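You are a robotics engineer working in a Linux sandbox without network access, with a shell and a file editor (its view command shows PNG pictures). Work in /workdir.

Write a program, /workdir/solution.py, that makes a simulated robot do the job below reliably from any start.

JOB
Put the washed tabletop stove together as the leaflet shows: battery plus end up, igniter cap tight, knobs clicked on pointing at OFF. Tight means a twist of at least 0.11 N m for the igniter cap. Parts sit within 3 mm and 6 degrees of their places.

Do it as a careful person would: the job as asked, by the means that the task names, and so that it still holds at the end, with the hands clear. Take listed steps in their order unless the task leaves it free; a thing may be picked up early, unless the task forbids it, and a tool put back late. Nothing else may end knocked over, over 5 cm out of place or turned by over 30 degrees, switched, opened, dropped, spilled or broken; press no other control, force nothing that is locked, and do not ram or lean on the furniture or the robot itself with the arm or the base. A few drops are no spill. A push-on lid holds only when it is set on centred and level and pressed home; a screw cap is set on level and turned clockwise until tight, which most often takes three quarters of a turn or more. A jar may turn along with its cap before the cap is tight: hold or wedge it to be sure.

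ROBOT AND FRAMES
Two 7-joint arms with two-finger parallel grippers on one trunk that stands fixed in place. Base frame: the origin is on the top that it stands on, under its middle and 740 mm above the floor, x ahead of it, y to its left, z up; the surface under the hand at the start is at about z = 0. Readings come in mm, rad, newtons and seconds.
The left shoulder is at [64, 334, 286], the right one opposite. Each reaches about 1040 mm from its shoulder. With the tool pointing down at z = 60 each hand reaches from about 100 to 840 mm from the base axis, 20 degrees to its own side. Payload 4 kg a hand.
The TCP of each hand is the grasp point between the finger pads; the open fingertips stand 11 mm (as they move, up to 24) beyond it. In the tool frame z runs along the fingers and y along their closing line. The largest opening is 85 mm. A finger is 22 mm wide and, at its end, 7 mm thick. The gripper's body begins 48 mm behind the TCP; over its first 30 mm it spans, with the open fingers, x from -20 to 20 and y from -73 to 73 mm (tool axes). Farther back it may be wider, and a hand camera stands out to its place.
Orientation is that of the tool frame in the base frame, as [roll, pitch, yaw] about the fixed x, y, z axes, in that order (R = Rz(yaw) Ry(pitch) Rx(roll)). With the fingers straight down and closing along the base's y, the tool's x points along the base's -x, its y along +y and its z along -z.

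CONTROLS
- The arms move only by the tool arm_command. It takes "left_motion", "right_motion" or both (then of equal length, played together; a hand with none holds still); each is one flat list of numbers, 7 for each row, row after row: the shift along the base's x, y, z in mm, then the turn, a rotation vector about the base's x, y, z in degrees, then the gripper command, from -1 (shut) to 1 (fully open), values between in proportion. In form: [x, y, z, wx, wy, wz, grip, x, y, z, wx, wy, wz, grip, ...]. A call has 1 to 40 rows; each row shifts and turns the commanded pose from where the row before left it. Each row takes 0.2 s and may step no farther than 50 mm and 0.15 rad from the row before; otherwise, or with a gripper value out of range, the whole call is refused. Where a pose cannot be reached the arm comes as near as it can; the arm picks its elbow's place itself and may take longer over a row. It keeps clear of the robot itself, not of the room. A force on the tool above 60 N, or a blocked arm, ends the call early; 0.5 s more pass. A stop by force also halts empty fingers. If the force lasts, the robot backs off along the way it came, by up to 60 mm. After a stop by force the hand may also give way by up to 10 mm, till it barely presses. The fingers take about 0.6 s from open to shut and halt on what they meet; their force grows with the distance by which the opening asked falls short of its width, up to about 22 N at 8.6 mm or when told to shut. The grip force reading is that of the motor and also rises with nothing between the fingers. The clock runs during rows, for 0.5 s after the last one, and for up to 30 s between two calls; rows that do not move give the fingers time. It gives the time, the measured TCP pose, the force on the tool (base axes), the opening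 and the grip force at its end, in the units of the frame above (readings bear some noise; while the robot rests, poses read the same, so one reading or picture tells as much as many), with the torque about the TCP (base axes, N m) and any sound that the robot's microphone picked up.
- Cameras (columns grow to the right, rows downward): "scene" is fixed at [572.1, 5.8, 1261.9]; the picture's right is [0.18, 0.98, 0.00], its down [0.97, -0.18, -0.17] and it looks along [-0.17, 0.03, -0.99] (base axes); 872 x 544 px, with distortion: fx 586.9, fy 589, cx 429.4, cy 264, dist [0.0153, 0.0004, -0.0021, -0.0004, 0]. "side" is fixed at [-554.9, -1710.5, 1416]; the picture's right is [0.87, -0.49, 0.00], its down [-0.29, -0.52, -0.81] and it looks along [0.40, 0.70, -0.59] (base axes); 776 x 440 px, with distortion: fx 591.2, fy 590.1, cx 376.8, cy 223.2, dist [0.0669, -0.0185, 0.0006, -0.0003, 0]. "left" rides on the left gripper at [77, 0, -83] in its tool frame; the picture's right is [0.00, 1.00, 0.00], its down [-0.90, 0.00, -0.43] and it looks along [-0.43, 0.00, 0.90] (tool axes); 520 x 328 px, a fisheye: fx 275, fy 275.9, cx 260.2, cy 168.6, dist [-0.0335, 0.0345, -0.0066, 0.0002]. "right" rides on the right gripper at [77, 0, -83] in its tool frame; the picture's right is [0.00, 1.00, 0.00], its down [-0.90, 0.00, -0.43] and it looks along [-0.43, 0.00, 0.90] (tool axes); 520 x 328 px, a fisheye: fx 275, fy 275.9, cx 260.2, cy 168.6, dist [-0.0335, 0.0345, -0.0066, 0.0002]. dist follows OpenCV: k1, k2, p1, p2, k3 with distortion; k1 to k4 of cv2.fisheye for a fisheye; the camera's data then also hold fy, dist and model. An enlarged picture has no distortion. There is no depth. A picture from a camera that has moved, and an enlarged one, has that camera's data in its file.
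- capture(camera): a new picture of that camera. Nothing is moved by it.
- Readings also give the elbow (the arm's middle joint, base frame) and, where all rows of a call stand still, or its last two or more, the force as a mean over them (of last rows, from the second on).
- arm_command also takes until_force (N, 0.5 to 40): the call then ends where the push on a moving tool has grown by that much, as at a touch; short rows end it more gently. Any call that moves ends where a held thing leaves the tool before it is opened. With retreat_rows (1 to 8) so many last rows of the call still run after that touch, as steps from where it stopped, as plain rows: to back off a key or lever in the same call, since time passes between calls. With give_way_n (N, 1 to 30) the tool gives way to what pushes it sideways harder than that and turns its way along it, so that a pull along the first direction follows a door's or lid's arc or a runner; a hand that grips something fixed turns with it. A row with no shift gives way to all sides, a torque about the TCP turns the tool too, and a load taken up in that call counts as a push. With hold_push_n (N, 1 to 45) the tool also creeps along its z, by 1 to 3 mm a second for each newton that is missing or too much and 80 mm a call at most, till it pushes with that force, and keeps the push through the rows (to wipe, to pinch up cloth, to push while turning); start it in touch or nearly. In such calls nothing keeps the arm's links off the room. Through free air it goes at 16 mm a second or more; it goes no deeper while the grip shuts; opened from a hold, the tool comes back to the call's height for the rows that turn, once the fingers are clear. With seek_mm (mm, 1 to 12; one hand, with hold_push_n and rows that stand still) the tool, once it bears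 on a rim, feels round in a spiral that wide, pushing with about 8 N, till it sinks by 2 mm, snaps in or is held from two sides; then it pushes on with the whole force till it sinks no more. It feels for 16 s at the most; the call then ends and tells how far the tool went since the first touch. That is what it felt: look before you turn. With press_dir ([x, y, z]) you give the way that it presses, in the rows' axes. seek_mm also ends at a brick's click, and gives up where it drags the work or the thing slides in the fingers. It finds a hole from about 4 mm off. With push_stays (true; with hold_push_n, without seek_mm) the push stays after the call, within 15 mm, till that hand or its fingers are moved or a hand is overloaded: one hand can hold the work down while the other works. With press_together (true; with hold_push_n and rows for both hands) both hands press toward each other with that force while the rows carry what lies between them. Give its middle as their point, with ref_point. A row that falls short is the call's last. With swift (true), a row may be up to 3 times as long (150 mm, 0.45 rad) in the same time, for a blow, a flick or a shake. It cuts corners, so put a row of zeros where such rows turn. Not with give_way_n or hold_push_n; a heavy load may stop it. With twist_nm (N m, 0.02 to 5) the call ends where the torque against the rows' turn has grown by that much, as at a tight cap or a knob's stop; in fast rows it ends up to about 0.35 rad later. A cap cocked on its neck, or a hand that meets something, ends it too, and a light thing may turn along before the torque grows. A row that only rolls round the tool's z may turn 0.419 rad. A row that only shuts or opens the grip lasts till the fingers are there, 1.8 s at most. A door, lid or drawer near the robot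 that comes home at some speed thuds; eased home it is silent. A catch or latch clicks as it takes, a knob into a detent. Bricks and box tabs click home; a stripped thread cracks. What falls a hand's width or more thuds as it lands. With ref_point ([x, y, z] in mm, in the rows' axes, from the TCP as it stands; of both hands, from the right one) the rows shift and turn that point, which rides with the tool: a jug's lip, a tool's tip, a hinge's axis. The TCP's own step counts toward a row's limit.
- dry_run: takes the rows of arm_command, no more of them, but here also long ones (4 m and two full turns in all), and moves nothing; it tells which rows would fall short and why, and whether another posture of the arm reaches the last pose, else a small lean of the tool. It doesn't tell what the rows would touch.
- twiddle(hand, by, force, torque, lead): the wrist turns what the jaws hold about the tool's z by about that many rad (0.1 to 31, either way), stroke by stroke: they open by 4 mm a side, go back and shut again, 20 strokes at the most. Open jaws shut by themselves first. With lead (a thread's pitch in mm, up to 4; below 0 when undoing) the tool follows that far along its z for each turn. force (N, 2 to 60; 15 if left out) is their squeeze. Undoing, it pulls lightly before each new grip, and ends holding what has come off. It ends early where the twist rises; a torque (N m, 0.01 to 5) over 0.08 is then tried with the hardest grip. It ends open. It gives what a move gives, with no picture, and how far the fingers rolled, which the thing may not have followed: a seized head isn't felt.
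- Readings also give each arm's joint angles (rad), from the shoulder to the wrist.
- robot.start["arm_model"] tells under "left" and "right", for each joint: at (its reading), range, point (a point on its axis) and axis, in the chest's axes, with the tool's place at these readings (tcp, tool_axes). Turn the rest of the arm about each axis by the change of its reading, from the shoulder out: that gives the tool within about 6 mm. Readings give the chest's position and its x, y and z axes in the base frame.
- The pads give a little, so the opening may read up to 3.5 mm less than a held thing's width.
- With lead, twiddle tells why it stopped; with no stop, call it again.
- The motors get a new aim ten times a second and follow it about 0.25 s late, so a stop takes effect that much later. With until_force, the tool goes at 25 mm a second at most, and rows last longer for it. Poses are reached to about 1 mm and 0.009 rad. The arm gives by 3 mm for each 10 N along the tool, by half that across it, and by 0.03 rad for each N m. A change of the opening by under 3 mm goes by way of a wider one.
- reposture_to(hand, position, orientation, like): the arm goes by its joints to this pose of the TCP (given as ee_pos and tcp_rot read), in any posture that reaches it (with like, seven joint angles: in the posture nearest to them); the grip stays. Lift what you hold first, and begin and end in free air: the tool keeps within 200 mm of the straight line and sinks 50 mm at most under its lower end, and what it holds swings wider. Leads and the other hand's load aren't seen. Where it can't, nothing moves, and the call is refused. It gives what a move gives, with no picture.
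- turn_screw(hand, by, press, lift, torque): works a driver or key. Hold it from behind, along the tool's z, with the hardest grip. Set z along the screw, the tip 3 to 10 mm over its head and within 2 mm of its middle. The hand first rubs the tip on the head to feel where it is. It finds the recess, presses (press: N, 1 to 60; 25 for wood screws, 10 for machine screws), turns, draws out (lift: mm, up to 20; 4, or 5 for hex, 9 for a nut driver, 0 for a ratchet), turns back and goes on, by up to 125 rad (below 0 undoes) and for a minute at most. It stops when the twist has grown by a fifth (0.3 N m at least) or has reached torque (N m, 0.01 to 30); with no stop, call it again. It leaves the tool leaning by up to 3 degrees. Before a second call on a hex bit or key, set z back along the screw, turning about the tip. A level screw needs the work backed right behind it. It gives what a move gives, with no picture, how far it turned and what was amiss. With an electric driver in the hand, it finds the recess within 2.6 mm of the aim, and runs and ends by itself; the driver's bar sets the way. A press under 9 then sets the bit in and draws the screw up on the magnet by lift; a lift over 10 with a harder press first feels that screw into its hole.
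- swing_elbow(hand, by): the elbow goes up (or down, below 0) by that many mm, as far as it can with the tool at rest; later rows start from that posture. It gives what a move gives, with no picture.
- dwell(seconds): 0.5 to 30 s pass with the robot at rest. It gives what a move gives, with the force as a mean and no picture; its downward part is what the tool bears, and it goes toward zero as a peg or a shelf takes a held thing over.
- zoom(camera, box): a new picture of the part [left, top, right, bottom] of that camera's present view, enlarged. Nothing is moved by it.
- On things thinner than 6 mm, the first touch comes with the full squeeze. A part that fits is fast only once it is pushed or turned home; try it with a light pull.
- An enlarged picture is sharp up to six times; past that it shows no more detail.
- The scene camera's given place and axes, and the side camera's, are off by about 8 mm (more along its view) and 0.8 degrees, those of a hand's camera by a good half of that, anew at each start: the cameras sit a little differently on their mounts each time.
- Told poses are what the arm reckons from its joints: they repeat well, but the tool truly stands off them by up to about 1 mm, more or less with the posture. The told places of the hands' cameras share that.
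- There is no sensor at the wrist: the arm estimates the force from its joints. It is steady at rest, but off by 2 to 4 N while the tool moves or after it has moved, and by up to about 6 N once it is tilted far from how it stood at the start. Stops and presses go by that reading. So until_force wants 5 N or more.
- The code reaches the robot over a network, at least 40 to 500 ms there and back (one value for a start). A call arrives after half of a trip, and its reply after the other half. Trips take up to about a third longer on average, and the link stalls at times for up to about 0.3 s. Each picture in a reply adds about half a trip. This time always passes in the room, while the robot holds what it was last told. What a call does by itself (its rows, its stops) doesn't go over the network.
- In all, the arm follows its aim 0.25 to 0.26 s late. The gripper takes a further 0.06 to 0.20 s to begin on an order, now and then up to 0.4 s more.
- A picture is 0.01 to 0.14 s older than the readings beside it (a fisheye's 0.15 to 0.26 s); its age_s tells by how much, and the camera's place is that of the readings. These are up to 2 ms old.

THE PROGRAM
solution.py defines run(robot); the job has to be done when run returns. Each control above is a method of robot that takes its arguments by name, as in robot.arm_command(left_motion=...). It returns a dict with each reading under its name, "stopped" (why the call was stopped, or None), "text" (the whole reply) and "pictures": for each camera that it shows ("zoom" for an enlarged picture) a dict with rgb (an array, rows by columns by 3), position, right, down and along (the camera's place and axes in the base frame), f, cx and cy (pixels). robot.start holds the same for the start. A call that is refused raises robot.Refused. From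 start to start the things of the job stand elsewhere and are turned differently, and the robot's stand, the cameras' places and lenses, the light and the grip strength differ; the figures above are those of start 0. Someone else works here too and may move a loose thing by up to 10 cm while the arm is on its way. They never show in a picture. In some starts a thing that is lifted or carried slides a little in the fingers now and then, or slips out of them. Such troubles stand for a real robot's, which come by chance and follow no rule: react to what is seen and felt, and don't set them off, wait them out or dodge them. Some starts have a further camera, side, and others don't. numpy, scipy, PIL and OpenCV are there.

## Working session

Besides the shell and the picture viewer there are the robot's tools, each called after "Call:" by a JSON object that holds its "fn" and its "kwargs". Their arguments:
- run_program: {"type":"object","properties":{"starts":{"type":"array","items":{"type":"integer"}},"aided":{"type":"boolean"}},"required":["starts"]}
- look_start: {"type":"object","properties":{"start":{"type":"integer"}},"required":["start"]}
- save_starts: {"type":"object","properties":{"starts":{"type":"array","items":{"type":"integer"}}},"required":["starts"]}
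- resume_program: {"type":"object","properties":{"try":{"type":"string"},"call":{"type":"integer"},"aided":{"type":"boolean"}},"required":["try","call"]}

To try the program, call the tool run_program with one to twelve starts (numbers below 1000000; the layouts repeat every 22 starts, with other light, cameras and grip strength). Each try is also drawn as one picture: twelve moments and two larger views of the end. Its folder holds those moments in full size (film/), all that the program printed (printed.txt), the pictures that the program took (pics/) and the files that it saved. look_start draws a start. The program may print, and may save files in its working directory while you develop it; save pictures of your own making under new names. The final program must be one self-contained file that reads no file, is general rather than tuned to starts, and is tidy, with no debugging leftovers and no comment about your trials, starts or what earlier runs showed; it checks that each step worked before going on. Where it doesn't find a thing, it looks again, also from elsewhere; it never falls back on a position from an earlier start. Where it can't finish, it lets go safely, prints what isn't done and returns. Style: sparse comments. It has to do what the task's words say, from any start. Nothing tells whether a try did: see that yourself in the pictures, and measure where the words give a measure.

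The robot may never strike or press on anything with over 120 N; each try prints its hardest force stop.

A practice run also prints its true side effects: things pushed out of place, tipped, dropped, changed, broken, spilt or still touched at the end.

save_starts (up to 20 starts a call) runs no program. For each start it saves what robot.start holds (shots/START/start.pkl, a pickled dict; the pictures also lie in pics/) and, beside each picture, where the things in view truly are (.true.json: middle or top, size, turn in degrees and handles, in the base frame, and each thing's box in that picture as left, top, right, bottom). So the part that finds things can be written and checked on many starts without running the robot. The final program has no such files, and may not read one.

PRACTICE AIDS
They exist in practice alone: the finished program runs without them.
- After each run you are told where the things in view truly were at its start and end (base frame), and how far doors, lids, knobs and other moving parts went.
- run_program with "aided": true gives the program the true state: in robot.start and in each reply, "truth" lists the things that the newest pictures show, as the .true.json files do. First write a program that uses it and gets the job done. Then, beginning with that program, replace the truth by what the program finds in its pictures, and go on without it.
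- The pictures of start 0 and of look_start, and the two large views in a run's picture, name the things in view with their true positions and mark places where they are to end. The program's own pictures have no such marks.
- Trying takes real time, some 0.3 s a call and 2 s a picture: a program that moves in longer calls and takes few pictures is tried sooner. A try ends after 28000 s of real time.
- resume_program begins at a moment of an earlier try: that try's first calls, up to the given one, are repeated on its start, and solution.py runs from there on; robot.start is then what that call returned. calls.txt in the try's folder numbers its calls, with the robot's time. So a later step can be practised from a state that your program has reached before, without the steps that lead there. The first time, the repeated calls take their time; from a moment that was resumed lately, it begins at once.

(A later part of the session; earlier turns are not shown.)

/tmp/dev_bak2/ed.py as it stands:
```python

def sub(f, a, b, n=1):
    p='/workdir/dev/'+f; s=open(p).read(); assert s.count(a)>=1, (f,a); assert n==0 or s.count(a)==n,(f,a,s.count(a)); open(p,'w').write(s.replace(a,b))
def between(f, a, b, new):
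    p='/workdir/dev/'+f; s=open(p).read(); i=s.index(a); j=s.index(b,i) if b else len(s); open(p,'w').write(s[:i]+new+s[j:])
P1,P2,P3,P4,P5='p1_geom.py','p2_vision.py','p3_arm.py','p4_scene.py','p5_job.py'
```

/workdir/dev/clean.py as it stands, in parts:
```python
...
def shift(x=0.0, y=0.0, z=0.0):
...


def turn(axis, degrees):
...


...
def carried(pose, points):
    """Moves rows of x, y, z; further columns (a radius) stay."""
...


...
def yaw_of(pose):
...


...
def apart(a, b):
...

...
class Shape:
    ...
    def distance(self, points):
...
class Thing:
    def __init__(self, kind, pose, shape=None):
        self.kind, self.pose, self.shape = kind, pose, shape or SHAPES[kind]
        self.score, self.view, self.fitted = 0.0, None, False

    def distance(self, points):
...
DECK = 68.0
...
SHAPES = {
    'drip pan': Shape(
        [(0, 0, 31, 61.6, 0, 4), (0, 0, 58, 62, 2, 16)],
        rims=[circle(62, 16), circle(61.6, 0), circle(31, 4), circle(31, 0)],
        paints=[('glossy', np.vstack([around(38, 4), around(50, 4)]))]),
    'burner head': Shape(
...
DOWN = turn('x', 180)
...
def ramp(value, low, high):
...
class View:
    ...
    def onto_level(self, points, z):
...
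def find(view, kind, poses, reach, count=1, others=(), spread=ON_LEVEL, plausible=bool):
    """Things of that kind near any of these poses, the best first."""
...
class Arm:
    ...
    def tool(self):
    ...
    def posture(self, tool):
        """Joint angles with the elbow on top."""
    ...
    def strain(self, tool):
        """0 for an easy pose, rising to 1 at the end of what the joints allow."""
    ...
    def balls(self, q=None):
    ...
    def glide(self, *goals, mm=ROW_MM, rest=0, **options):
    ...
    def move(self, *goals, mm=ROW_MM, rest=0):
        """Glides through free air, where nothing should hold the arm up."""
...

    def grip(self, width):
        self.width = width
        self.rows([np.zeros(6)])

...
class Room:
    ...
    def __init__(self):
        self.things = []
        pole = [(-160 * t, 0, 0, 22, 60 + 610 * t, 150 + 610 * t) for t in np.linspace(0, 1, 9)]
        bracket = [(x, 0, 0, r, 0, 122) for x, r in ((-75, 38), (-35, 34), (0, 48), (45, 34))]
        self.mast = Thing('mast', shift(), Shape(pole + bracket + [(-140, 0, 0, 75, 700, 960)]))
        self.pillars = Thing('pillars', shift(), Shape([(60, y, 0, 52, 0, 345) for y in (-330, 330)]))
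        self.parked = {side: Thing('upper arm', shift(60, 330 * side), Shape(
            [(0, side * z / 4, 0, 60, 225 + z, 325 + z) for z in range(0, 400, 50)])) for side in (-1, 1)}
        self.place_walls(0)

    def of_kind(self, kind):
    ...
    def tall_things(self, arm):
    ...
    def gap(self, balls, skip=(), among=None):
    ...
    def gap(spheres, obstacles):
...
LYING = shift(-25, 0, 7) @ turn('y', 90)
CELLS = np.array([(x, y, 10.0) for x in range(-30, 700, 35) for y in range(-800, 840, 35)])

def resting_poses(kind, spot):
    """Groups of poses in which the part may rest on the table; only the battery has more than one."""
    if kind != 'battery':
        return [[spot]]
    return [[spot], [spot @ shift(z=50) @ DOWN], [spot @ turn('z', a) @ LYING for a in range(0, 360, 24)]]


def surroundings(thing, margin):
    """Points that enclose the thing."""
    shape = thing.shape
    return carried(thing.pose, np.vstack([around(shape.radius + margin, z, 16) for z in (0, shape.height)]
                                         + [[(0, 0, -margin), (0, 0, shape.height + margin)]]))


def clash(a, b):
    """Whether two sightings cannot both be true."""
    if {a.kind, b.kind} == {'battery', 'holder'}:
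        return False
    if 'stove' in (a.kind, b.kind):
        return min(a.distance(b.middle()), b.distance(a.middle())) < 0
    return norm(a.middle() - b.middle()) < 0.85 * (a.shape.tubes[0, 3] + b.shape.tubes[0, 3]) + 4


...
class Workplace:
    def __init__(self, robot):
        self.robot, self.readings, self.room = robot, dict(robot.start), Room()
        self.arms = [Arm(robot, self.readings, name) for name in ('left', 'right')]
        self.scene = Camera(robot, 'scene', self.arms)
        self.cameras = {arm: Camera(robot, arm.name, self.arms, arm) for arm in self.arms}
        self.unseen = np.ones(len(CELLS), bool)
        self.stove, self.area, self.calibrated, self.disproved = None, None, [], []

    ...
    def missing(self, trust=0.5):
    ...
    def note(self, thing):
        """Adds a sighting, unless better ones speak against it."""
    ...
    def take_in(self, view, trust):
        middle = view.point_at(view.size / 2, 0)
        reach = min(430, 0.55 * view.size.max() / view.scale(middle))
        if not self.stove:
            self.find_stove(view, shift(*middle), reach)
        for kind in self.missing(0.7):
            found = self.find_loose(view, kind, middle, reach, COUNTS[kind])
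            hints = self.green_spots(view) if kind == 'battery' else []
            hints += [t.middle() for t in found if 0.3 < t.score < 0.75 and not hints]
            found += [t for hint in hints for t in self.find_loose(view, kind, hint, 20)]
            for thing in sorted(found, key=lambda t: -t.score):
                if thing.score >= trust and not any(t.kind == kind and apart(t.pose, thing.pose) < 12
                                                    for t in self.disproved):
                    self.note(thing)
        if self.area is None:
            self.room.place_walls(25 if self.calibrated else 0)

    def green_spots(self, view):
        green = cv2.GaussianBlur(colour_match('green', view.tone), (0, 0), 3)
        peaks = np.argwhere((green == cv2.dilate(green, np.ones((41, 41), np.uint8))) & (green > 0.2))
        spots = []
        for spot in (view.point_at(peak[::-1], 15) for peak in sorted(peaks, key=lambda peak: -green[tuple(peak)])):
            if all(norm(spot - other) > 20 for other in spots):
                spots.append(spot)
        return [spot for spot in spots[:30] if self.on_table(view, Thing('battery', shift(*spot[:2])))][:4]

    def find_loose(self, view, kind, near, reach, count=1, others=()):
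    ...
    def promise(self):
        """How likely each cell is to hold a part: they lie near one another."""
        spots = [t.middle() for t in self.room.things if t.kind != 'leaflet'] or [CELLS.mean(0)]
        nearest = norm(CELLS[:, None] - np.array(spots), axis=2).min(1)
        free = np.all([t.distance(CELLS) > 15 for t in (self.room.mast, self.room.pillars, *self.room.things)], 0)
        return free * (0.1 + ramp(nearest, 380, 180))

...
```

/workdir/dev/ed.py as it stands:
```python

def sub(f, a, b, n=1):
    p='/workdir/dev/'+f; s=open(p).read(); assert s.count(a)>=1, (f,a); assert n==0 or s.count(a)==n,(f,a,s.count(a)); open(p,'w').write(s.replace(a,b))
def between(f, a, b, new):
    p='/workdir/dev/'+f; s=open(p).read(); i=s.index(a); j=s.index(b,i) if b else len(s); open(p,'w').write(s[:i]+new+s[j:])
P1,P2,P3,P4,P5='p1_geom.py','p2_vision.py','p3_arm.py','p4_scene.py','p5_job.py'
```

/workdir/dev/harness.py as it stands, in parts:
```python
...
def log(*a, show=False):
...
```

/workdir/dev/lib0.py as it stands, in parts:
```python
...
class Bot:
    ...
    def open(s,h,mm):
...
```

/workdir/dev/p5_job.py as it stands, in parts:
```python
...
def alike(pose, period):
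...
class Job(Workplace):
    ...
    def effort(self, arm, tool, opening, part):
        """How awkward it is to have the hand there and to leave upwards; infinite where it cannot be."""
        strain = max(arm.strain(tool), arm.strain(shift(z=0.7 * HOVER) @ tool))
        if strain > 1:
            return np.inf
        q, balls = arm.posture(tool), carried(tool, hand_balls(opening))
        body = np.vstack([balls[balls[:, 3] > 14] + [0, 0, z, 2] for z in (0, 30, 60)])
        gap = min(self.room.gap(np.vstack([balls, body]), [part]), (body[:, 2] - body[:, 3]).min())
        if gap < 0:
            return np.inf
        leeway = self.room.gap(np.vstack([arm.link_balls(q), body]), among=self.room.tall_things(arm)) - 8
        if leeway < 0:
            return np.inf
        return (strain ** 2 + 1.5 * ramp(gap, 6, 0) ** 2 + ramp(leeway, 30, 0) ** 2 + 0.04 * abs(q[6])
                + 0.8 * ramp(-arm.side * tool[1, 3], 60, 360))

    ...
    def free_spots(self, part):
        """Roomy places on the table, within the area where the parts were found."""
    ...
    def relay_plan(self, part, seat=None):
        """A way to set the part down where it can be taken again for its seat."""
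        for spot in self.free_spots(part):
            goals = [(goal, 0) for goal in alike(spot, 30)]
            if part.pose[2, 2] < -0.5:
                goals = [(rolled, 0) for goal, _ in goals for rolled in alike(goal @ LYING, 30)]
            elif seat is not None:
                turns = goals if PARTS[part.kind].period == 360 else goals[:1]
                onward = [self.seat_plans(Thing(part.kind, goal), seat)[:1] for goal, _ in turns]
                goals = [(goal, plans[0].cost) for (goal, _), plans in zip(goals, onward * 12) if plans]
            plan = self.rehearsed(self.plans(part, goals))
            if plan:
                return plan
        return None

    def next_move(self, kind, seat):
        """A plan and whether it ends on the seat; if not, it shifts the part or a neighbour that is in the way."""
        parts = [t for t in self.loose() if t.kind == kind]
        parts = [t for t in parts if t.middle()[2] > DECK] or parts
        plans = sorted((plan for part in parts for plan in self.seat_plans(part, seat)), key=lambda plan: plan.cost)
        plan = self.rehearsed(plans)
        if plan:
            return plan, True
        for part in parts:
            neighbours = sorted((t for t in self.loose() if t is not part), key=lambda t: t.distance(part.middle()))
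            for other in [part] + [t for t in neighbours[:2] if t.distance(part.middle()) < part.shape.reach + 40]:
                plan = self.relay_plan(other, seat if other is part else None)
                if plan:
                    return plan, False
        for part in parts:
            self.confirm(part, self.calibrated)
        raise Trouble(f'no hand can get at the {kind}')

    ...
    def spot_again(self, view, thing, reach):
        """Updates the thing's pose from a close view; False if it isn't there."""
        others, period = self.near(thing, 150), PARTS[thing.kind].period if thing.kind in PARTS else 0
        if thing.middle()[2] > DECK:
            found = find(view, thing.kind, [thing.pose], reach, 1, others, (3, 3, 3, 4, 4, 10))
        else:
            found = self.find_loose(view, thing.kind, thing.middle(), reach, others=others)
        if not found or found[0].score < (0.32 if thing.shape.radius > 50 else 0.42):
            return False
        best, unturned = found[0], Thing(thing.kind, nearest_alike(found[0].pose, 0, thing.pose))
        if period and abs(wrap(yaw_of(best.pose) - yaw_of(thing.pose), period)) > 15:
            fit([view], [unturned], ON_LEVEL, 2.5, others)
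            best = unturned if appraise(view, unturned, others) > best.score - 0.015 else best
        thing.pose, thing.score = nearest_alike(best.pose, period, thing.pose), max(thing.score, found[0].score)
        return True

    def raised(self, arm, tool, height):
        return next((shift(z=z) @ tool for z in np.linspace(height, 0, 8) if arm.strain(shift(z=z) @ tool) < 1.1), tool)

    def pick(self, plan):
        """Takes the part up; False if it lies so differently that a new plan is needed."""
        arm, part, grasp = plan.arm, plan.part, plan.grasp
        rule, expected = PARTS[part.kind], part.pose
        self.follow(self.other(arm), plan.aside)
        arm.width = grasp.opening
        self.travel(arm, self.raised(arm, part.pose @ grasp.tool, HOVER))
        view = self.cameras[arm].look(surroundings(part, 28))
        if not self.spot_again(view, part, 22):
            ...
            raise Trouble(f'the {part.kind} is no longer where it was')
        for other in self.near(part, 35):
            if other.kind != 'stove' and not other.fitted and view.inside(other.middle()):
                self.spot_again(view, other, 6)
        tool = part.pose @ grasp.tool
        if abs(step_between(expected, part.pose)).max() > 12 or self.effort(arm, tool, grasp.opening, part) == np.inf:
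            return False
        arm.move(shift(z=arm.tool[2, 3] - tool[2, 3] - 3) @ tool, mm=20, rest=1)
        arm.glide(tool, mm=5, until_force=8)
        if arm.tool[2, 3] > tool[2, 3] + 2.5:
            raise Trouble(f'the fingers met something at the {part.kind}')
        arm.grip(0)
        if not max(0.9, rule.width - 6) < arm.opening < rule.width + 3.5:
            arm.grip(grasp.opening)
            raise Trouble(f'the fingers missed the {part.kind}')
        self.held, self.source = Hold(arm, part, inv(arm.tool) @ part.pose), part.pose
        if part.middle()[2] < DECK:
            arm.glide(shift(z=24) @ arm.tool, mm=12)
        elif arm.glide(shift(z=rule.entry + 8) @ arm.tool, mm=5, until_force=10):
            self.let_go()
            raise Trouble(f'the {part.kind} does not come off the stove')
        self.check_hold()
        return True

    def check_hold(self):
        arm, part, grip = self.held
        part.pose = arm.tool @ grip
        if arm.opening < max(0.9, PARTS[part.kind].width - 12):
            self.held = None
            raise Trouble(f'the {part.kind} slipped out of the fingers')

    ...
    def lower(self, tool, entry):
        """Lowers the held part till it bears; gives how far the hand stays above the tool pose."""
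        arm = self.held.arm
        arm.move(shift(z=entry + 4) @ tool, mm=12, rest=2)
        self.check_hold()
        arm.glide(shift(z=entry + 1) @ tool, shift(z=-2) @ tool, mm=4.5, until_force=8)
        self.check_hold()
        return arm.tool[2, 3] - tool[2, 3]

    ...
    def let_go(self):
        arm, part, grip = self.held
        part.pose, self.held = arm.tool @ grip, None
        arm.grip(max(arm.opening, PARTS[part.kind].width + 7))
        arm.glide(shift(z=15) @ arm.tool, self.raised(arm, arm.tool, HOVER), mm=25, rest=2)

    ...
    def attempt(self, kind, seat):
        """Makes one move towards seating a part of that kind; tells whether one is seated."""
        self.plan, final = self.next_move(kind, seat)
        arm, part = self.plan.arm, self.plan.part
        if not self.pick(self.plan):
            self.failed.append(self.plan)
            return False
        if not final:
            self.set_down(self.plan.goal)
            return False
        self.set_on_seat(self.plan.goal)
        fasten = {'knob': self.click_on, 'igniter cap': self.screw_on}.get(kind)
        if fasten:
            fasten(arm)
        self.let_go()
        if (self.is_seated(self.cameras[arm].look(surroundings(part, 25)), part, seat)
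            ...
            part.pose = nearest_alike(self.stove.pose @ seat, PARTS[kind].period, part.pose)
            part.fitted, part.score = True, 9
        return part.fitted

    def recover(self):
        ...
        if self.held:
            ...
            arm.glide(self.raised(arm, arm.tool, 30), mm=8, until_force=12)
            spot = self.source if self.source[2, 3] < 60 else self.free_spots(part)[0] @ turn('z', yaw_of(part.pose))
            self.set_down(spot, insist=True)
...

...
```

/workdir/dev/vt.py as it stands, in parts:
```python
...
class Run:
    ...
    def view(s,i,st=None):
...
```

```bash
cd /workdir && cp -r dev /tmp/dev_bak3 && python3 - <<'E'
exec(open('dev/ed.py').read())
# shoulder housing, safe raising
sub(P3,'''            [(0, side * z / 4, 0, 60, 225 + z, 325 + z) for z in range(0, 400, 50)])) for side in (-1, 1)}''',
'''            [(0, 0, 0, 84, 225, 370)] + [(0, side * z / 4, 0, 60, 225 + z, 325 + z) for z in range(100, 400, 50)]))
            for side in (-1, 1)}''')
between(P5,'    def raised','    def pick','''    def raised(self, arm, tool, height):
        """The tool pose as far up, to that height, as the arm has reach and room."""
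        poses = [shift(z=z) @ tool for z in np.linspace(0, height, 8)]
        gaps = [self.room.gap(arm.balls(arm.posture(pose)), among=self.room.tall_things(arm)) for pose in poses]
        free = np.minimum.accumulate(gaps) > min(gaps[0], 6) - 2
        return next((pose for pose, ok in zip(poses[::-1], free[::-1]) if ok and arm.strain(pose) < 1.1), tool)

''')
# staged descents
sub(P3,'''    def grip(self, width):''','''    def descend(self, goal, *heights):
        """Goes down over the goal till it touches; each stage first takes out the drift of the one before."""
        for z in heights:
            above = self.tool[2, 3] - goal[2, 3] - 3
            if above > z and self.glide(shift(z=above) @ goal, shift(z=z) @ goal, mm=4.5, until_force=8):
                return

    def grip(self, width):''')
sub(P5,'''        arm.glide(tool, mm=5, until_force=8)
''','''        arm.descend(tool, max(12, part.shape.height - rule.tip + 8), 0)
''')
sub(P5,'''        arm.move(shift(z=entry + 4) @ tool, mm=12, rest=2)
        self.check_hold()
        arm.glide(shift(z=entry + 1) @ tool, shift(z=-2) @ tool, mm=4.5, until_force=8)
''','''        above = np.clip(arm.tool[2, 3] - tool[2, 3], entry + 5, entry + 14)
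        arm.move(shift(z=above) @ tool, shift(z=entry + 4) @ tool, mm=12, rest=2)
        self.check_hold()
        arm.descend(tool, *([22] if entry > 40 else []), -2)
''')
# strays
sub(P1,"self.score, self.view, self.fitted = 0.0, None, False","self.score, self.view, self.fitted, self.astray = 0.0, None, False, False")
between(P4,'LYING =','CELLS =','')
between(P4,'def resting_poses','def surroundings','''def lying(kind):
    return shift(-SHAPES[kind].height / 2, 0, SHAPES[kind].radius) @ turn('y', 90)


def resting_poses(kind, spot):
    """Groups of poses in which the part may rest on the table."""
    groups = [[spot], [spot @ shift(z=50) @ DOWN]] if kind == 'battery' else [[spot]]
    if kind in ('battery', 'igniter cap'):
        groups.append([spot @ turn('z', a) @ lying(kind) for a in range(0, 360, 24)])
    return groups


def find_astray(view, kind, middles, reach, count=1, others=(), plausible=bool):
    """Looks for a part that has come to rest on something else, so that it lies high or askew."""
    tilts = [(0, 360), (15, 45), (30, 30)] + [(75, 24), (90, 24), (105, 24)] * (kind in ('battery', 'igniter cap'))
    poses = [shift(*middle) @ turn('z', a) @ turn('y', tilt) @ shift(z=-SHAPES[kind].height / 2)
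             for middle in middles for tilt, step in tilts for a in range(0, 360, step)]
    found = find(view, kind, poses, reach, count, others, (5, 5, 5, 8, 8, 10), plausible)
    for thing in found:
        thing.astray = True
    return found


''')
sub(P5,"alike(goal @ LYING, 30)","alike(goal @ lying(part.kind), 30)")
sub(P4,'''            for thing in sorted(found, key=lambda t: -t.score):
                if thing.score >= trust and not any(t.kind == kind and apart(t.pose, thing.pose) < 12
                                                    for t in self.disproved):
                    self.note(thing)
''','''            if kind == self.dropped and view.camera is self.scene:
                found += self.find_dropped(view, middle, reach)
            for thing in sorted(found, key=lambda t: -t.score):
                if thing.score >= trust and not any(t.kind == kind and apart(t.pose, thing.pose) < 12
                                                    for t in self.disproved):
                    self.note(thing)
''')
sub(P4,'''    def green_spots(self, view):''','''    def find_dropped(self, view, middle, reach):
        """Sightings from afar, each moved down its line of sight till it rests on something."""
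        def plausible(guess):
            sight = np.array([view.onto_level(guess.middle(), z) for z in range(0, 160, 10)])
            return (any(t.distance(sight).min() < guess.shape.reach for t in self.room.things if t.kind != 'leaflet')
                    and all(norm(sight - t.middle(), axis=1).min() > 9 for t in self.room.of_kind(self.dropped)))

        found = find_astray(view, self.dropped, [view.onto_level(middle, z) for z in (30, 95)], reach, 3, (), plausible)
        for thing in found:
            for z in range(200, 0, -3):
                thing.pose = shift(*(view.onto_level(thing.middle(), z) - thing.middle())) @ thing.pose
                rims = carried(thing.pose, thing.shape.rims[:, :3])
                if min(rims[:, 2].min(), *(t.distance(rims).min() for t in self.room.things)) < 0:
                    break
            thing.score *= 0.85
        return found

    def green_spots(self, view):''')
sub(P4,"self.stove, self.area, self.calibrated, self.disproved = None, None, [], []","self.stove, self.area, self.dropped, self.calibrated, self.disproved = None, None, None, [], []")
sub(P4,'''    if {a.kind, b.kind} == {'battery', 'holder'}:
        return False
''','''    if {a.kind, b.kind} == {'battery', 'holder'}:
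        return False
    if a.astray or b.astray:
        return 'stove' not in (a.kind, b.kind) and norm((a.middle() - b.middle())[:2]) < (25 if a.kind == b.kind else 6)
''')
sub(P4,'''        free = np.all([t.distance(CELLS) > 15 for t in (self.room.mast, self.room.pillars, *self.room.things)], 0)
        return free * (0.1 + ramp(nearest, 380, 180))''','''        taken = [self.room.mast, self.room.pillars] + ([] if self.dropped else self.room.things)
        return np.all([t.distance(CELLS) > 15 for t in taken], 0) * (0.1 + ramp(nearest, 380, 180))''')
sub(P5,'''        if thing.middle()[2] > DECK:
            found = find(view, thing.kind, [thing.pose], reach, 1, others, (3, 3, 3, 4, 4, 10))
        else:
            found = self.find_loose(view, thing.kind, thing.middle(), reach, others=others)
''','''        if thing.astray:
            middles = [thing.middle() + [0, 0, z] for z in range(-24, 17, 8) if thing.middle()[2] + z > 0]
            found = find_astray(view, thing.kind, middles, reach, 3, others)
        else:
            found = self.find_loose(view, thing.kind, thing.middle(), reach, others=others)
''')
sub(P5,"parts = [t for t in parts if t.middle()[2] > DECK] or parts","parts = [t for t in parts if t.astray] or parts")
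sub(P5,"        if part.middle()[2] < DECK:\n","        if not part.astray:\n")
sub(P5,"does not come off the stove","does not come free")
sub(P5,'''        self.let_go()
        part.pose = goal
''','''        self.let_go()
        part.pose, part.astray = goal, False
''')
sub(P5,"        part.pose, self.held = arm.tool @ grip, None\n","        part.pose, part.astray, self.held = arm.tool @ grip, True, None\n")
sub(P5,"part.fitted, part.score = True, 9","part.fitted, part.score, self.dropped = True, 9, self.dropped if kind in self.missing(0.7) else None")
sub(P5,"            self.held = None\n            raise","            self.held, self.dropped = None, part.kind\n            raise")
sub(P5,'''spot = self.source if self.source[2, 3] < 60 else self.free_spots(part)[0] @ turn('z', yaw_of(part.pose))''',
'''spot = self.free_spots(part)[0] @ turn('z', yaw_of(part.pose)) if part.astray else self.source''')
sub(P5,'''        if gap < 0:
            return np.inf
        leeway''','''        if min(gap, (balls[:, 2] - balls[:, 3]).min() + 0.5) < 0:
            return np.inf
        leeway''')
E
sed -n '/def recover/,/def withdraw/p' dev/p5_job.py; python3 - <<'E'
import pickle
for r in ('018_start17','017_start11'):
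    print(r,[(l.split()[0],l.split()[-1]) for l in open(f'/workdir/runs/{r}/log.txt') if 'STATE' in l])
E
```

```text
    def recover(self):
        """Brings the hand clear and empty, and looks afresh at what lies under it."""
        arm, part = self.plan.arm, self.plan.part
        if self.held:
            with suppress(Trouble):
                self.check_hold()
        if self.held:
            arm.glide(self.raised(arm, arm.tool, 30), mm=8, until_force=12)
            spot = self.free_spots(part)[0] @ turn('z', yaw_of(part.pose)) if part.astray else self.source
            self.set_down(spot, insist=True)
        arm.glide(self.raised(arm, arm.tool, max(20, 200 - arm.tool[2, 3])), mm=25)
        arm.width = 85
        arm.rows([np.zeros(6)] * 4)
        if part in self.room.things:
            self.room.things.remove(part)
        view = self.cameras[arm].zoom((0, 0), self.cameras[arm].size)
        self.doubt(t for t in self.loose() if apart(t.pose, arm.tool) < 170 and view.inside(t.middle())
                   and appraise(view, t, self.near(t, 150)) < 0.4)
        self.take_in(view, 0.6)

    def fit_part(self, kind, seat):
        self.failed, upset = [], False
        for _ in range(9):
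            try:
                if upset:
                    self.failed.append(self.plan)
                    self.recover()
                self.plan, upset = None, False
                self.unseen[:] = True
                if not self.survey(lambda: kind not in self.missing()):
                    break
                if self.attempt(kind, seat):
                    return
            except (Trouble, self.robot.Refused) as trouble:
                print(f'Trying again: {trouble}.')
                upset = bool(self.plan)
        raise Trouble(f'a {kind} is not to be seen' if kind in self.missing() else f'the {kind} could not be fitted')

    def withdraw(self):
018_start17 [('23', 'pan'), ('37', 'pan'), ('50', 'head'), ('63', 'head'), ('76', 'ring'), ('89', 'ring'), ('100', 'ring'), ('113', 'cap'), ('126', 'cap'), ('136', 'cap'), ('149', 'support'), ('163', 'support'), ('176', 'ring'), ('186', 'ring'), ('199', 'battery'), ('212', 'cap'), ('247', 'bezel'), ('262', 'bezel'), ('276', 'knob'), ('291', 'knob')]
017_start11 [('26', 'pan'), ('40', 'pan'), ('53', 'head'), ('66', 'head'), ('79', 'ring'), ('93', 'ring'), ('106', 'cap'), ('119', 'cap'), ('132', 'support'), ('146', 'support'), ('159', 'ring'), ('173', 'battery'), ('186', 'cap'), ('225', 'bezel'), ('238', 'bezel'), ('251', 'knob'), ('265', 'knob'), ('277', 'knob')]
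```

```bash
cd /workdir; ls; ls dev; wc dev/p*.py; cat dev/build.sh; cat dev/pt.sh
```

```text
dev
pics
runs
shots
solution.py
start0
bt.py
build.sh
clean.py
crop.py
d1.py
d2.py
e1.py
e2.py
e3.py
ed.py
fe.py
harness.py
kin0.py
l.sh
lib0.py
m1.py
m2.py
m3.py
m4.py
m5.py
meas.py
mock.py
mont.py
ov.py
p1.pkl
p1_geom.py
p2_vision.py
p3_arm.py
p4_scene.py
p5_job.py
plan_test.py
pt.sh
res.py
resume.py
sl.py
sl2.py
sl3.py
ss.py
st.py
t1.py
t2.py
t3.py
t4.py
tr.py
vt.py
x.py
  275  1773 12632 dev/p1_geom.py
  325  2005 17019 dev/p2_vision.py
  305  1767 14314 dev/p3_arm.py
  378  2345 20683 dev/p4_scene.py
  502  3116 26559 dev/p5_job.py
   47   170  2575 dev/plan_test.py
 1832 11176 93782 total
cd /workdir; cat dev/p1_geom.py dev/p2_vision.py dev/p3_arm.py dev/p4_scene.py dev/p5_job.py > dev/clean.py
if [ -n "$1" ]; then cat dev/clean.py "$@" > solution.py; else cp dev/clean.py solution.py; fi
cd /workdir; cat dev/p1_geom.py dev/p2_vision.py dev/p3_arm.py dev/p4_scene.py dev/p5_job.py > dev/clean.py
(timeout 550 python3 dev/plan_test.py $(seq 0 2 21) > /tmp/a.txt 2>&1 &  timeout 550 python3 dev/plan_test.py $(seq 1 2 21) > /tmp/b.txt 2>&1; wait); cat /tmp/a.txt /tmp/b.txt | sort -n -s | uniq -c | cut -c 6-
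```

```bash
cd /workdir; cat dev/p1_geom.py
```

```text
"""Puts the washed tabletop stove together in the order of its leaflet.

Lengths are in mm, angles in degrees (joints in rad), poses are 4 x 4 matrices in the base frame.
"""
from collections import namedtuple
from contextlib import suppress
from functools import lru_cache
from itertools import islice, product

import cv2
import numpy as np
from numpy.linalg import inv, norm
from scipy.spatial.transform import Rotation


# ---------------------------------------------------------------- poses

def shift(x=0.0, y=0.0, z=0.0):
    pose = np.eye(4)
    pose[:3, 3] = x, y, z
    return pose


def turn(axis, degrees):
    i, j = {'x': (1, 2), 'y': (2, 0), 'z': (0, 1)}[axis]
    c, s = np.cos(np.radians(degrees)), np.sin(np.radians(degrees))
    pose = np.eye(4)
    pose[i, i], pose[i, j], pose[j, i], pose[j, j] = c, -s, s, c
    return pose


def pose_of(position, axes):
    pose = shift(*position)
    pose[:3, :3] = axes
    return pose


def nudged(pose, step):
    """The pose after a shift and a rotation vector about its own origin, both in base axes."""
    return pose_of(pose[:3, 3] + step[:3], cv2.Rodrigues(np.radians(step[3:]))[0] @ pose[:3, :3])


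def step_between(a, b):
    return np.r_[b[:3, 3] - a[:3, 3], Rotation.from_matrix(b[:3, :3] @ a[:3, :3].T).as_rotvec(degrees=True)]


def carried(pose, points):
    """Moves rows of x, y, z; further columns (a radius) stay."""
    out = np.array(points, float)
    out[..., :3] = out[..., :3] @ pose[:3, :3].T + pose[:3, 3]
    return out


def wrap(angle, period=360):
    return (angle + period / 2) % period - period / 2


def bearing(vector):
    return np.degrees(np.arctan2(vector[1], vector[0]))


def yaw_of(pose):
    return bearing(pose[:3, 1]) - 90


def tilt_of(pose):
    return np.degrees(np.arccos(np.clip(pose[2, 2], -1, 1)))


def apart(a, b):
    return norm(a[:2, 3] - b[:2, 3])


def around(radius, z, count=24):
    a = np.linspace(0, 2 * np.pi, count, endpoint=False)
    return np.c_[radius * np.cos(a), radius * np.sin(a), np.full(count, z)]


# ---------------------------------------------------------------- shapes

def circle(radius, z, x=0.0, y=0.0):
    """Edges are rows of a point and its tangent."""
    unit = around(1, 0, int(np.clip(2.5 * radius, 20, 100)))
    return np.c_[unit * radius + [x, y, z], -unit[:, 1], unit[:, 0], unit[:, 2]]


def outline(*corners, spacing=2.0):
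    parts = []
    for a, b in zip(np.array(corners[:-1], float), np.array(corners[1:], float)):
        count = int(max(3, norm(b - a) / spacing))
        t = np.linspace(0, 1, count + 2)[1:-1, None]
        parts.append(np.c_[a + t * (b - a), np.tile((b - a) / norm(b - a), (count, 1))])
    return np.vstack(parts)


def rectangle(x0, x1, y0, y1, z, spacing=2.0):
    return outline((x0, y0, z), (x1, y0, z), (x1, y1, z), (x0, y1, z), (x0, y0, z), spacing=spacing)


def moved_edges(pose, edges):
    return np.c_[carried(pose, edges[:, :3]), edges[:, 3:] @ pose[:3, :3].T]


class Shape:
    """A body of upright tubes (x, y, bore, radius, z0, z1) and boxes (yaw, x0, x1, y0, y1, z0, z1).

    Rims, sides and paints look the same at any yaw; marks and mark paints show the yaw.
    """

    def __init__(self, tubes=(), boxes=(), rims=(), marks=(), sides=(), paints=(), mark_paints=()):
        self.tubes = np.array(tubes, float).reshape(-1, 6)
        self.boxes = np.array(boxes, float).reshape(-1, 7)
        self.rims = np.vstack([np.zeros((0, 6)), *rims])
        self.marks = np.vstack([np.zeros((0, 6)), *marks])
        self.sides, self.paints, self.mark_paints = sides, list(paints), list(mark_paints)
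        reach = np.r_[np.hypot(*self.tubes[:, :2].T) + self.tubes[:, 3],
                      np.hypot(abs(self.boxes[:, 1:3]).max(1), abs(self.boxes[:, 3:5]).max(1))]
        self.radius = reach.max(initial=0)
        self.height = np.r_[self.tubes[:, 5], self.boxes[:, 6]].max(initial=0)
        self.reach = np.hypot(self.radius, self.height / 2 - self.boxes[:, 5].min(initial=0)) + 2

    def distance(self, points):
        x, y, z = (points[..., i, None] for i in range(3))
        cx, cy, bore, radius, z0, z1 = self.tubes.T
        r = np.hypot(x - cx, y - cy)
        to_tubes = [np.maximum(r - radius, np.where(bore > 0, bore, -1e3) - r), np.maximum(z0 - z, z - z1)]
        yaw, x0, x1, y0, y1, z0, z1 = self.boxes.T
        c, s = np.cos(np.radians(yaw)), np.sin(np.radians(yaw))
        u, v = c * x + s * y, c * y - s * x
        to_boxes = [np.maximum(x0 - u, u - x1), np.maximum(y0 - v, v - y1), np.maximum(z0 - z, z - z1)]
        signed = [norm(np.maximum(d, 0), axis=0) + np.minimum(np.max(d, axis=0), 0) for d in (to_tubes, to_boxes)]
        return np.concatenate(signed, -1).min(-1, initial=1e3)

    def edges(self, eye=(0, 0), marks=True):
        parts = [self.rims, self.marks] if marks else [self.rims]
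        for x, y, radius, z0, z1 in self.sides:
            towards = np.arctan2(eye[1] - y, eye[0] - x)
            spread = np.arccos(radius / max(radius, np.hypot(eye[0] - x, eye[1] - y)))
            for a in (towards - spread, towards + spread):
                foot = x + radius * np.cos(a), y + radius * np.sin(a)
                parts.append(outline((*foot, z0), (*foot, z1), spacing=1.5))
        return np.vstack(parts)


class Thing:
    def __init__(self, kind, pose, shape=None):
        self.kind, self.pose, self.shape = kind, pose, shape or SHAPES[kind]
        self.score, self.view, self.fitted, self.astray = 0.0, None, False, False

    def distance(self, points):
        return self.shape.distance(carried(inv(self.pose), points))

    def middle(self):
        return carried(self.pose, [0, 0, self.shape.height / 2])


DECK = 68.0
BURNERS = ((-105, 30), (105, 30))
STEMS = ((-105, -90), (105, -90))
TUBE = (0, -90)
AXES, DIAGONALS = (0, 90, 180, 270), (45, 135, 225, 315)
PEGS = [carried(shift(*burner) @ turn('z', 45), [r, side, 0])[:2]
        for burner in BURNERS for r in (-78, 78) for side in (-6.6, 6.6)]
BRASS = np.vstack([around(r, z, 12) + [x, y, 0] for spots, r, heights in (
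    (STEMS, 2.9, (79, 82, 85)), (BURNERS, 7.9, (76, 82, 88))) for x, y in spots for z in heights])


def spokes(angles, radii, z):
    return np.array([carried(turn('z', a), [r, 0, z]) for a in angles for r in radii])


SHAPES = {
    'drip pan': Shape(
        [(0, 0, 31, 61.6, 0, 4), (0, 0, 58, 62, 2, 16)],
        rims=[circle(62, 16), circle(61.6, 0), circle(31, 4), circle(31, 0)],
        paints=[('glossy', np.vstack([around(38, 4), around(50, 4)]))]),
    'burner head': Shape(
        [(0, 0, 8.6, 25.9, 0, 20.3), (0, 0, 10.8, 15.9, 20.3, 25)],
        rims=[circle(25.9, 20.3), circle(25.9, 0), circle(10.85, 25), circle(15.9, 25), circle(8.6, 20.6)],
        marks=[outline((-5.1, -25.4, 20.3), (-5.1, -18, 20.3), (5.1, -18, 20.3), (5.1, -25.4, 20.3), spacing=1)],
        paints=[('grey', around(22, 20.3)), ('grey', around(13, 25))]),
    'flame ring': Shape(
        [(0, 0, 17, 25, 0, 13)],
        rims=[circle(25, 13), circle(25, 0), circle(17.65, 13), circle(17, 0)],
        paints=[('brass', np.vstack([around(21.3, 13), around(24.9, 3), around(17.1, 7)]))]),
    'burner cap': Shape(
        [(0, 0, 0, 25.8, 6.3, 11.5), (0, 0, 0, 24, 6.3, 12), (0, 0, 0, 16, 0, 6.3)],
        rims=[circle(25.8, 11.3), circle(25.7, 6.3)],
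        paints=[('glossy', np.vstack([around(20, 12), around(6, 12)]))]),
    'pan support': Shape(
        [(0, 0, 63.8, 71.1, 0, 8)],
        [(a, r0, r1, -2.8, 2.8, z0, z1) for a in DIAGONALS
         for r0, r1, z0, z1 in ((30.5, 75.5, 50, 59.6), (67.5, 75.5, 0, 59), (67.5, 84, 0, 8.5))],
        rims=[circle(71.1, 7.8), circle(63.8, 7.8), circle(71.1, 0), circle(63.8, 0)],
        marks=[moved_edges(turn('z', a), e) for a in DIAGONALS
               for e in (rectangle(30.5, 74.7, -2.7, 2.7, 59.4, spacing=3), rectangle(78, 83.2, -2.7, 2.7, 8.4))],
        paints=[('dark', around(67.5, 8, 48))], mark_paints=[('dark', spokes(DIAGONALS, range(34, 74, 5), 60))]),
    'wok ring': Shape(
        [(0, 0, 52, 60, 0, 17)],
        [(a, r0, r1, -2.9, 2.9, z0, z1) for a in AXES for r0, r1, z0, z1 in ((54, 61, 17, 28), (58, 65, 28, 40))],
        rims=[circle(60.1, 17.1), circle(52, 17.1), circle(60.1, 0), circle(52, 0)],
        marks=[moved_edges(turn('z', a), e) for a in AXES
               for e in (rectangle(61, 65.7, -2.9, 2.9, 40), outline((60, -2.9, 17), (65.7, -2.9, 39.3)),
                         outline((60, 2.9, 17), (65.7, 2.9, 39.3)))],
        paints=[('dark', around(56, 17, 48))], mark_paints=[('dark', spokes(AXES, (62, 63.5, 65), 40))]),
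    'battery': Shape(
        [(0, 0, 0, 7, 0, 48.3), (0, 0, 0, 2.6, 48.3, 50)],
        rims=[circle(6.95, 48.3), circle(7, 34), circle(7, 0), circle(2.6, 50)[::2]], sides=[(0, 0, 7, 0, 36)],
        paints=[('green', np.vstack([around(6.3, z) for z in heights])) for heights in ((5, 10), (20, 27))]
        + [('bare', np.vstack([around(6.3, 40, 12), around(6.3, 45, 12), around(5, 48.3, 12)]))]),
    'holder': Shape(
        [(0, 0, 0, 20, 0, 4), (0, 0, 0, 11.5, 4, 18)],
        rims=[circle(20, 4), circle(11.5, 18), circle(7.7, 17)],
        paints=[('grey', around(16, 4))]),
    'igniter cap': Shape(
        [(0, 0, 0, 16, 0, 27.5), (0, 0, 0, 10, 27.5, 30)],
        rims=[circle(15.9, 27.4), circle(15.9, 0), circle(10, 29.6)], sides=[(0, 0, 16.45, 3, 24)],
        paints=[('red', around(6, 30)), ('dark', around(13.3, 27.5))]),
    'bezel': Shape(
        [(0, 0, 8.7, 23, 0, 9)],
        rims=[circle(23, 9), circle(9.6, 9)],
        paints=[('mirror', around(16, 9))]),
    'knob': Shape(
        [(0, 0, 0, 18, 0, 12), (0, 0, 0, 17, 12, 13)], [(0, -4.3, 4.3, -16.8, 16.8, 12, 27.7)],
        rims=[circle(17, 12.9), circle(18, 0)], sides=[(0, 0, 18, 0, 11)],
        marks=[rectangle(-1.4, 1.4, 2.9, 15.2, 28.1, spacing=0.8), rectangle(-4.15, 4.15, -16.7, 16.7, 27.5)],
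        paints=[('red', around(13, 13))], mark_paints=[('pale', spokes([90], range(5, 14), 28.1))]),
    'burner': Shape(
        [(0, 0, 0, 30, DECK, 72), (0, 0, 0, 8, DECK, 90)],
        rims=[circle(29, 73), circle(30, DECK), circle(6, 91)], sides=[(0, 0, 8, 73, 88)],
        paints=[('pale', around(19, 73))]),
    'stove': Shape(
        [t for x, y in BURNERS for t in ((x, y, 0, 30, DECK, 72), (x, y, 0, 8, DECK, 90),
                                         (x, y - 22.5, 0, 2.5, DECK, 92))]
        + [t for x, y in STEMS for t in ((x, y, 0, 8, DECK, 77), (x, y, 0, 3, DECK, 86))]
        + [(*TUBE, 0, 11, DECK, 90)],
        [(0, -210, 210, -125, 125, 0, DECK)],
        marks=[rectangle(-210, 210, -125, 125, DECK, spacing=8), circle(11, 90, *TUBE), circle(11, DECK, *TUBE)]
        + [circle(r, z, x, y) for x, y in BURNERS for r, z in ((28.5, 73), (30, DECK), (6, 91), (8, 73))]
        + [circle(r, z, x, y) for x, y in STEMS for r, z in ((8, DECK), (7, 77.4), (3, 77.4), (2, 87))]
        + [circle(2.6, DECK, x, y)[::2] for x, y in PEGS],
        sides=[(x, y, 8, 73, 88) for x, y in BURNERS] + [(x, y, 3, 78, 85) for x, y in STEMS]
        + [(x, y, 8, DECK, 76.5) for x, y in STEMS] + [(*TUBE, 11, DECK, 90)]),
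    'leaflet': Shape(boxes=[(0, 0, 297, -210, 210, -4, 0)], marks=[rectangle(0, 297, -210, 210, 0, spacing=8)]),
}


# ---------------------------------------------------------------- the hand

DOWN = turn('x', 180)


def tip_length(width):
    """How far the fingertips stand beyond the TCP; they swing on a parallel linkage."""
    return np.sqrt(57.15 ** 2 - (width / 2 - 6.3) ** 2) - 33.2


@lru_cache(None)
def hand_balls(width):
    """Balls (x, y, z, radius) in the tool frame that cover fingers, body, camera and wrist."""
    tip, half = tip_length(width), width / 2
    finger = [(x, half + 3.7, tip - back, 3.7) for x in (-7.3, 0, 7.3) for back in (3.7, 10, 17, 26, 34)]
    finger += [(0, half + 7, tip - back, 7) for back in (14, 23, 32)]
    finger += [(x, half + 14, tip - 47, 13) for x in (-5, 5)]
    finger += [(0, 33 + half / 2, -66, 21), (0, 20 + 0.6 * half, -42, 15), (0, 17, -68, 21)]
    body = [(0, 0, -100, 42), (0, 0, -135, 46), (-45, 0, -135, 32), (55, 0, -110, 16), (82, 0, -94, 22)]
    wrist = [(50, y, -170, 32) for y in (-25, 25)] + [(0, 0, z, 52) for z in (-180, -225, -270, -310)]
    return np.array([(x, side * y, z, r) for x, y, z, r in finger for side in (-1, 1)] + body + wrist, float)


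def finger_shape(width):
    tip, half = tip_length(width), width / 2
    boxes = ((-11, 11, half, half + 7.5, tip - 38, tip), (-8, 8, half + 5, half + 15, tip - 40, tip - 7),
             (-14, 14, half, half + 26, -70, tip - 38), (-20, 20, 0, 60, -90, -50))
    return Shape(boxes=[(a, *box) for a in (0, 180) for box in boxes])
```

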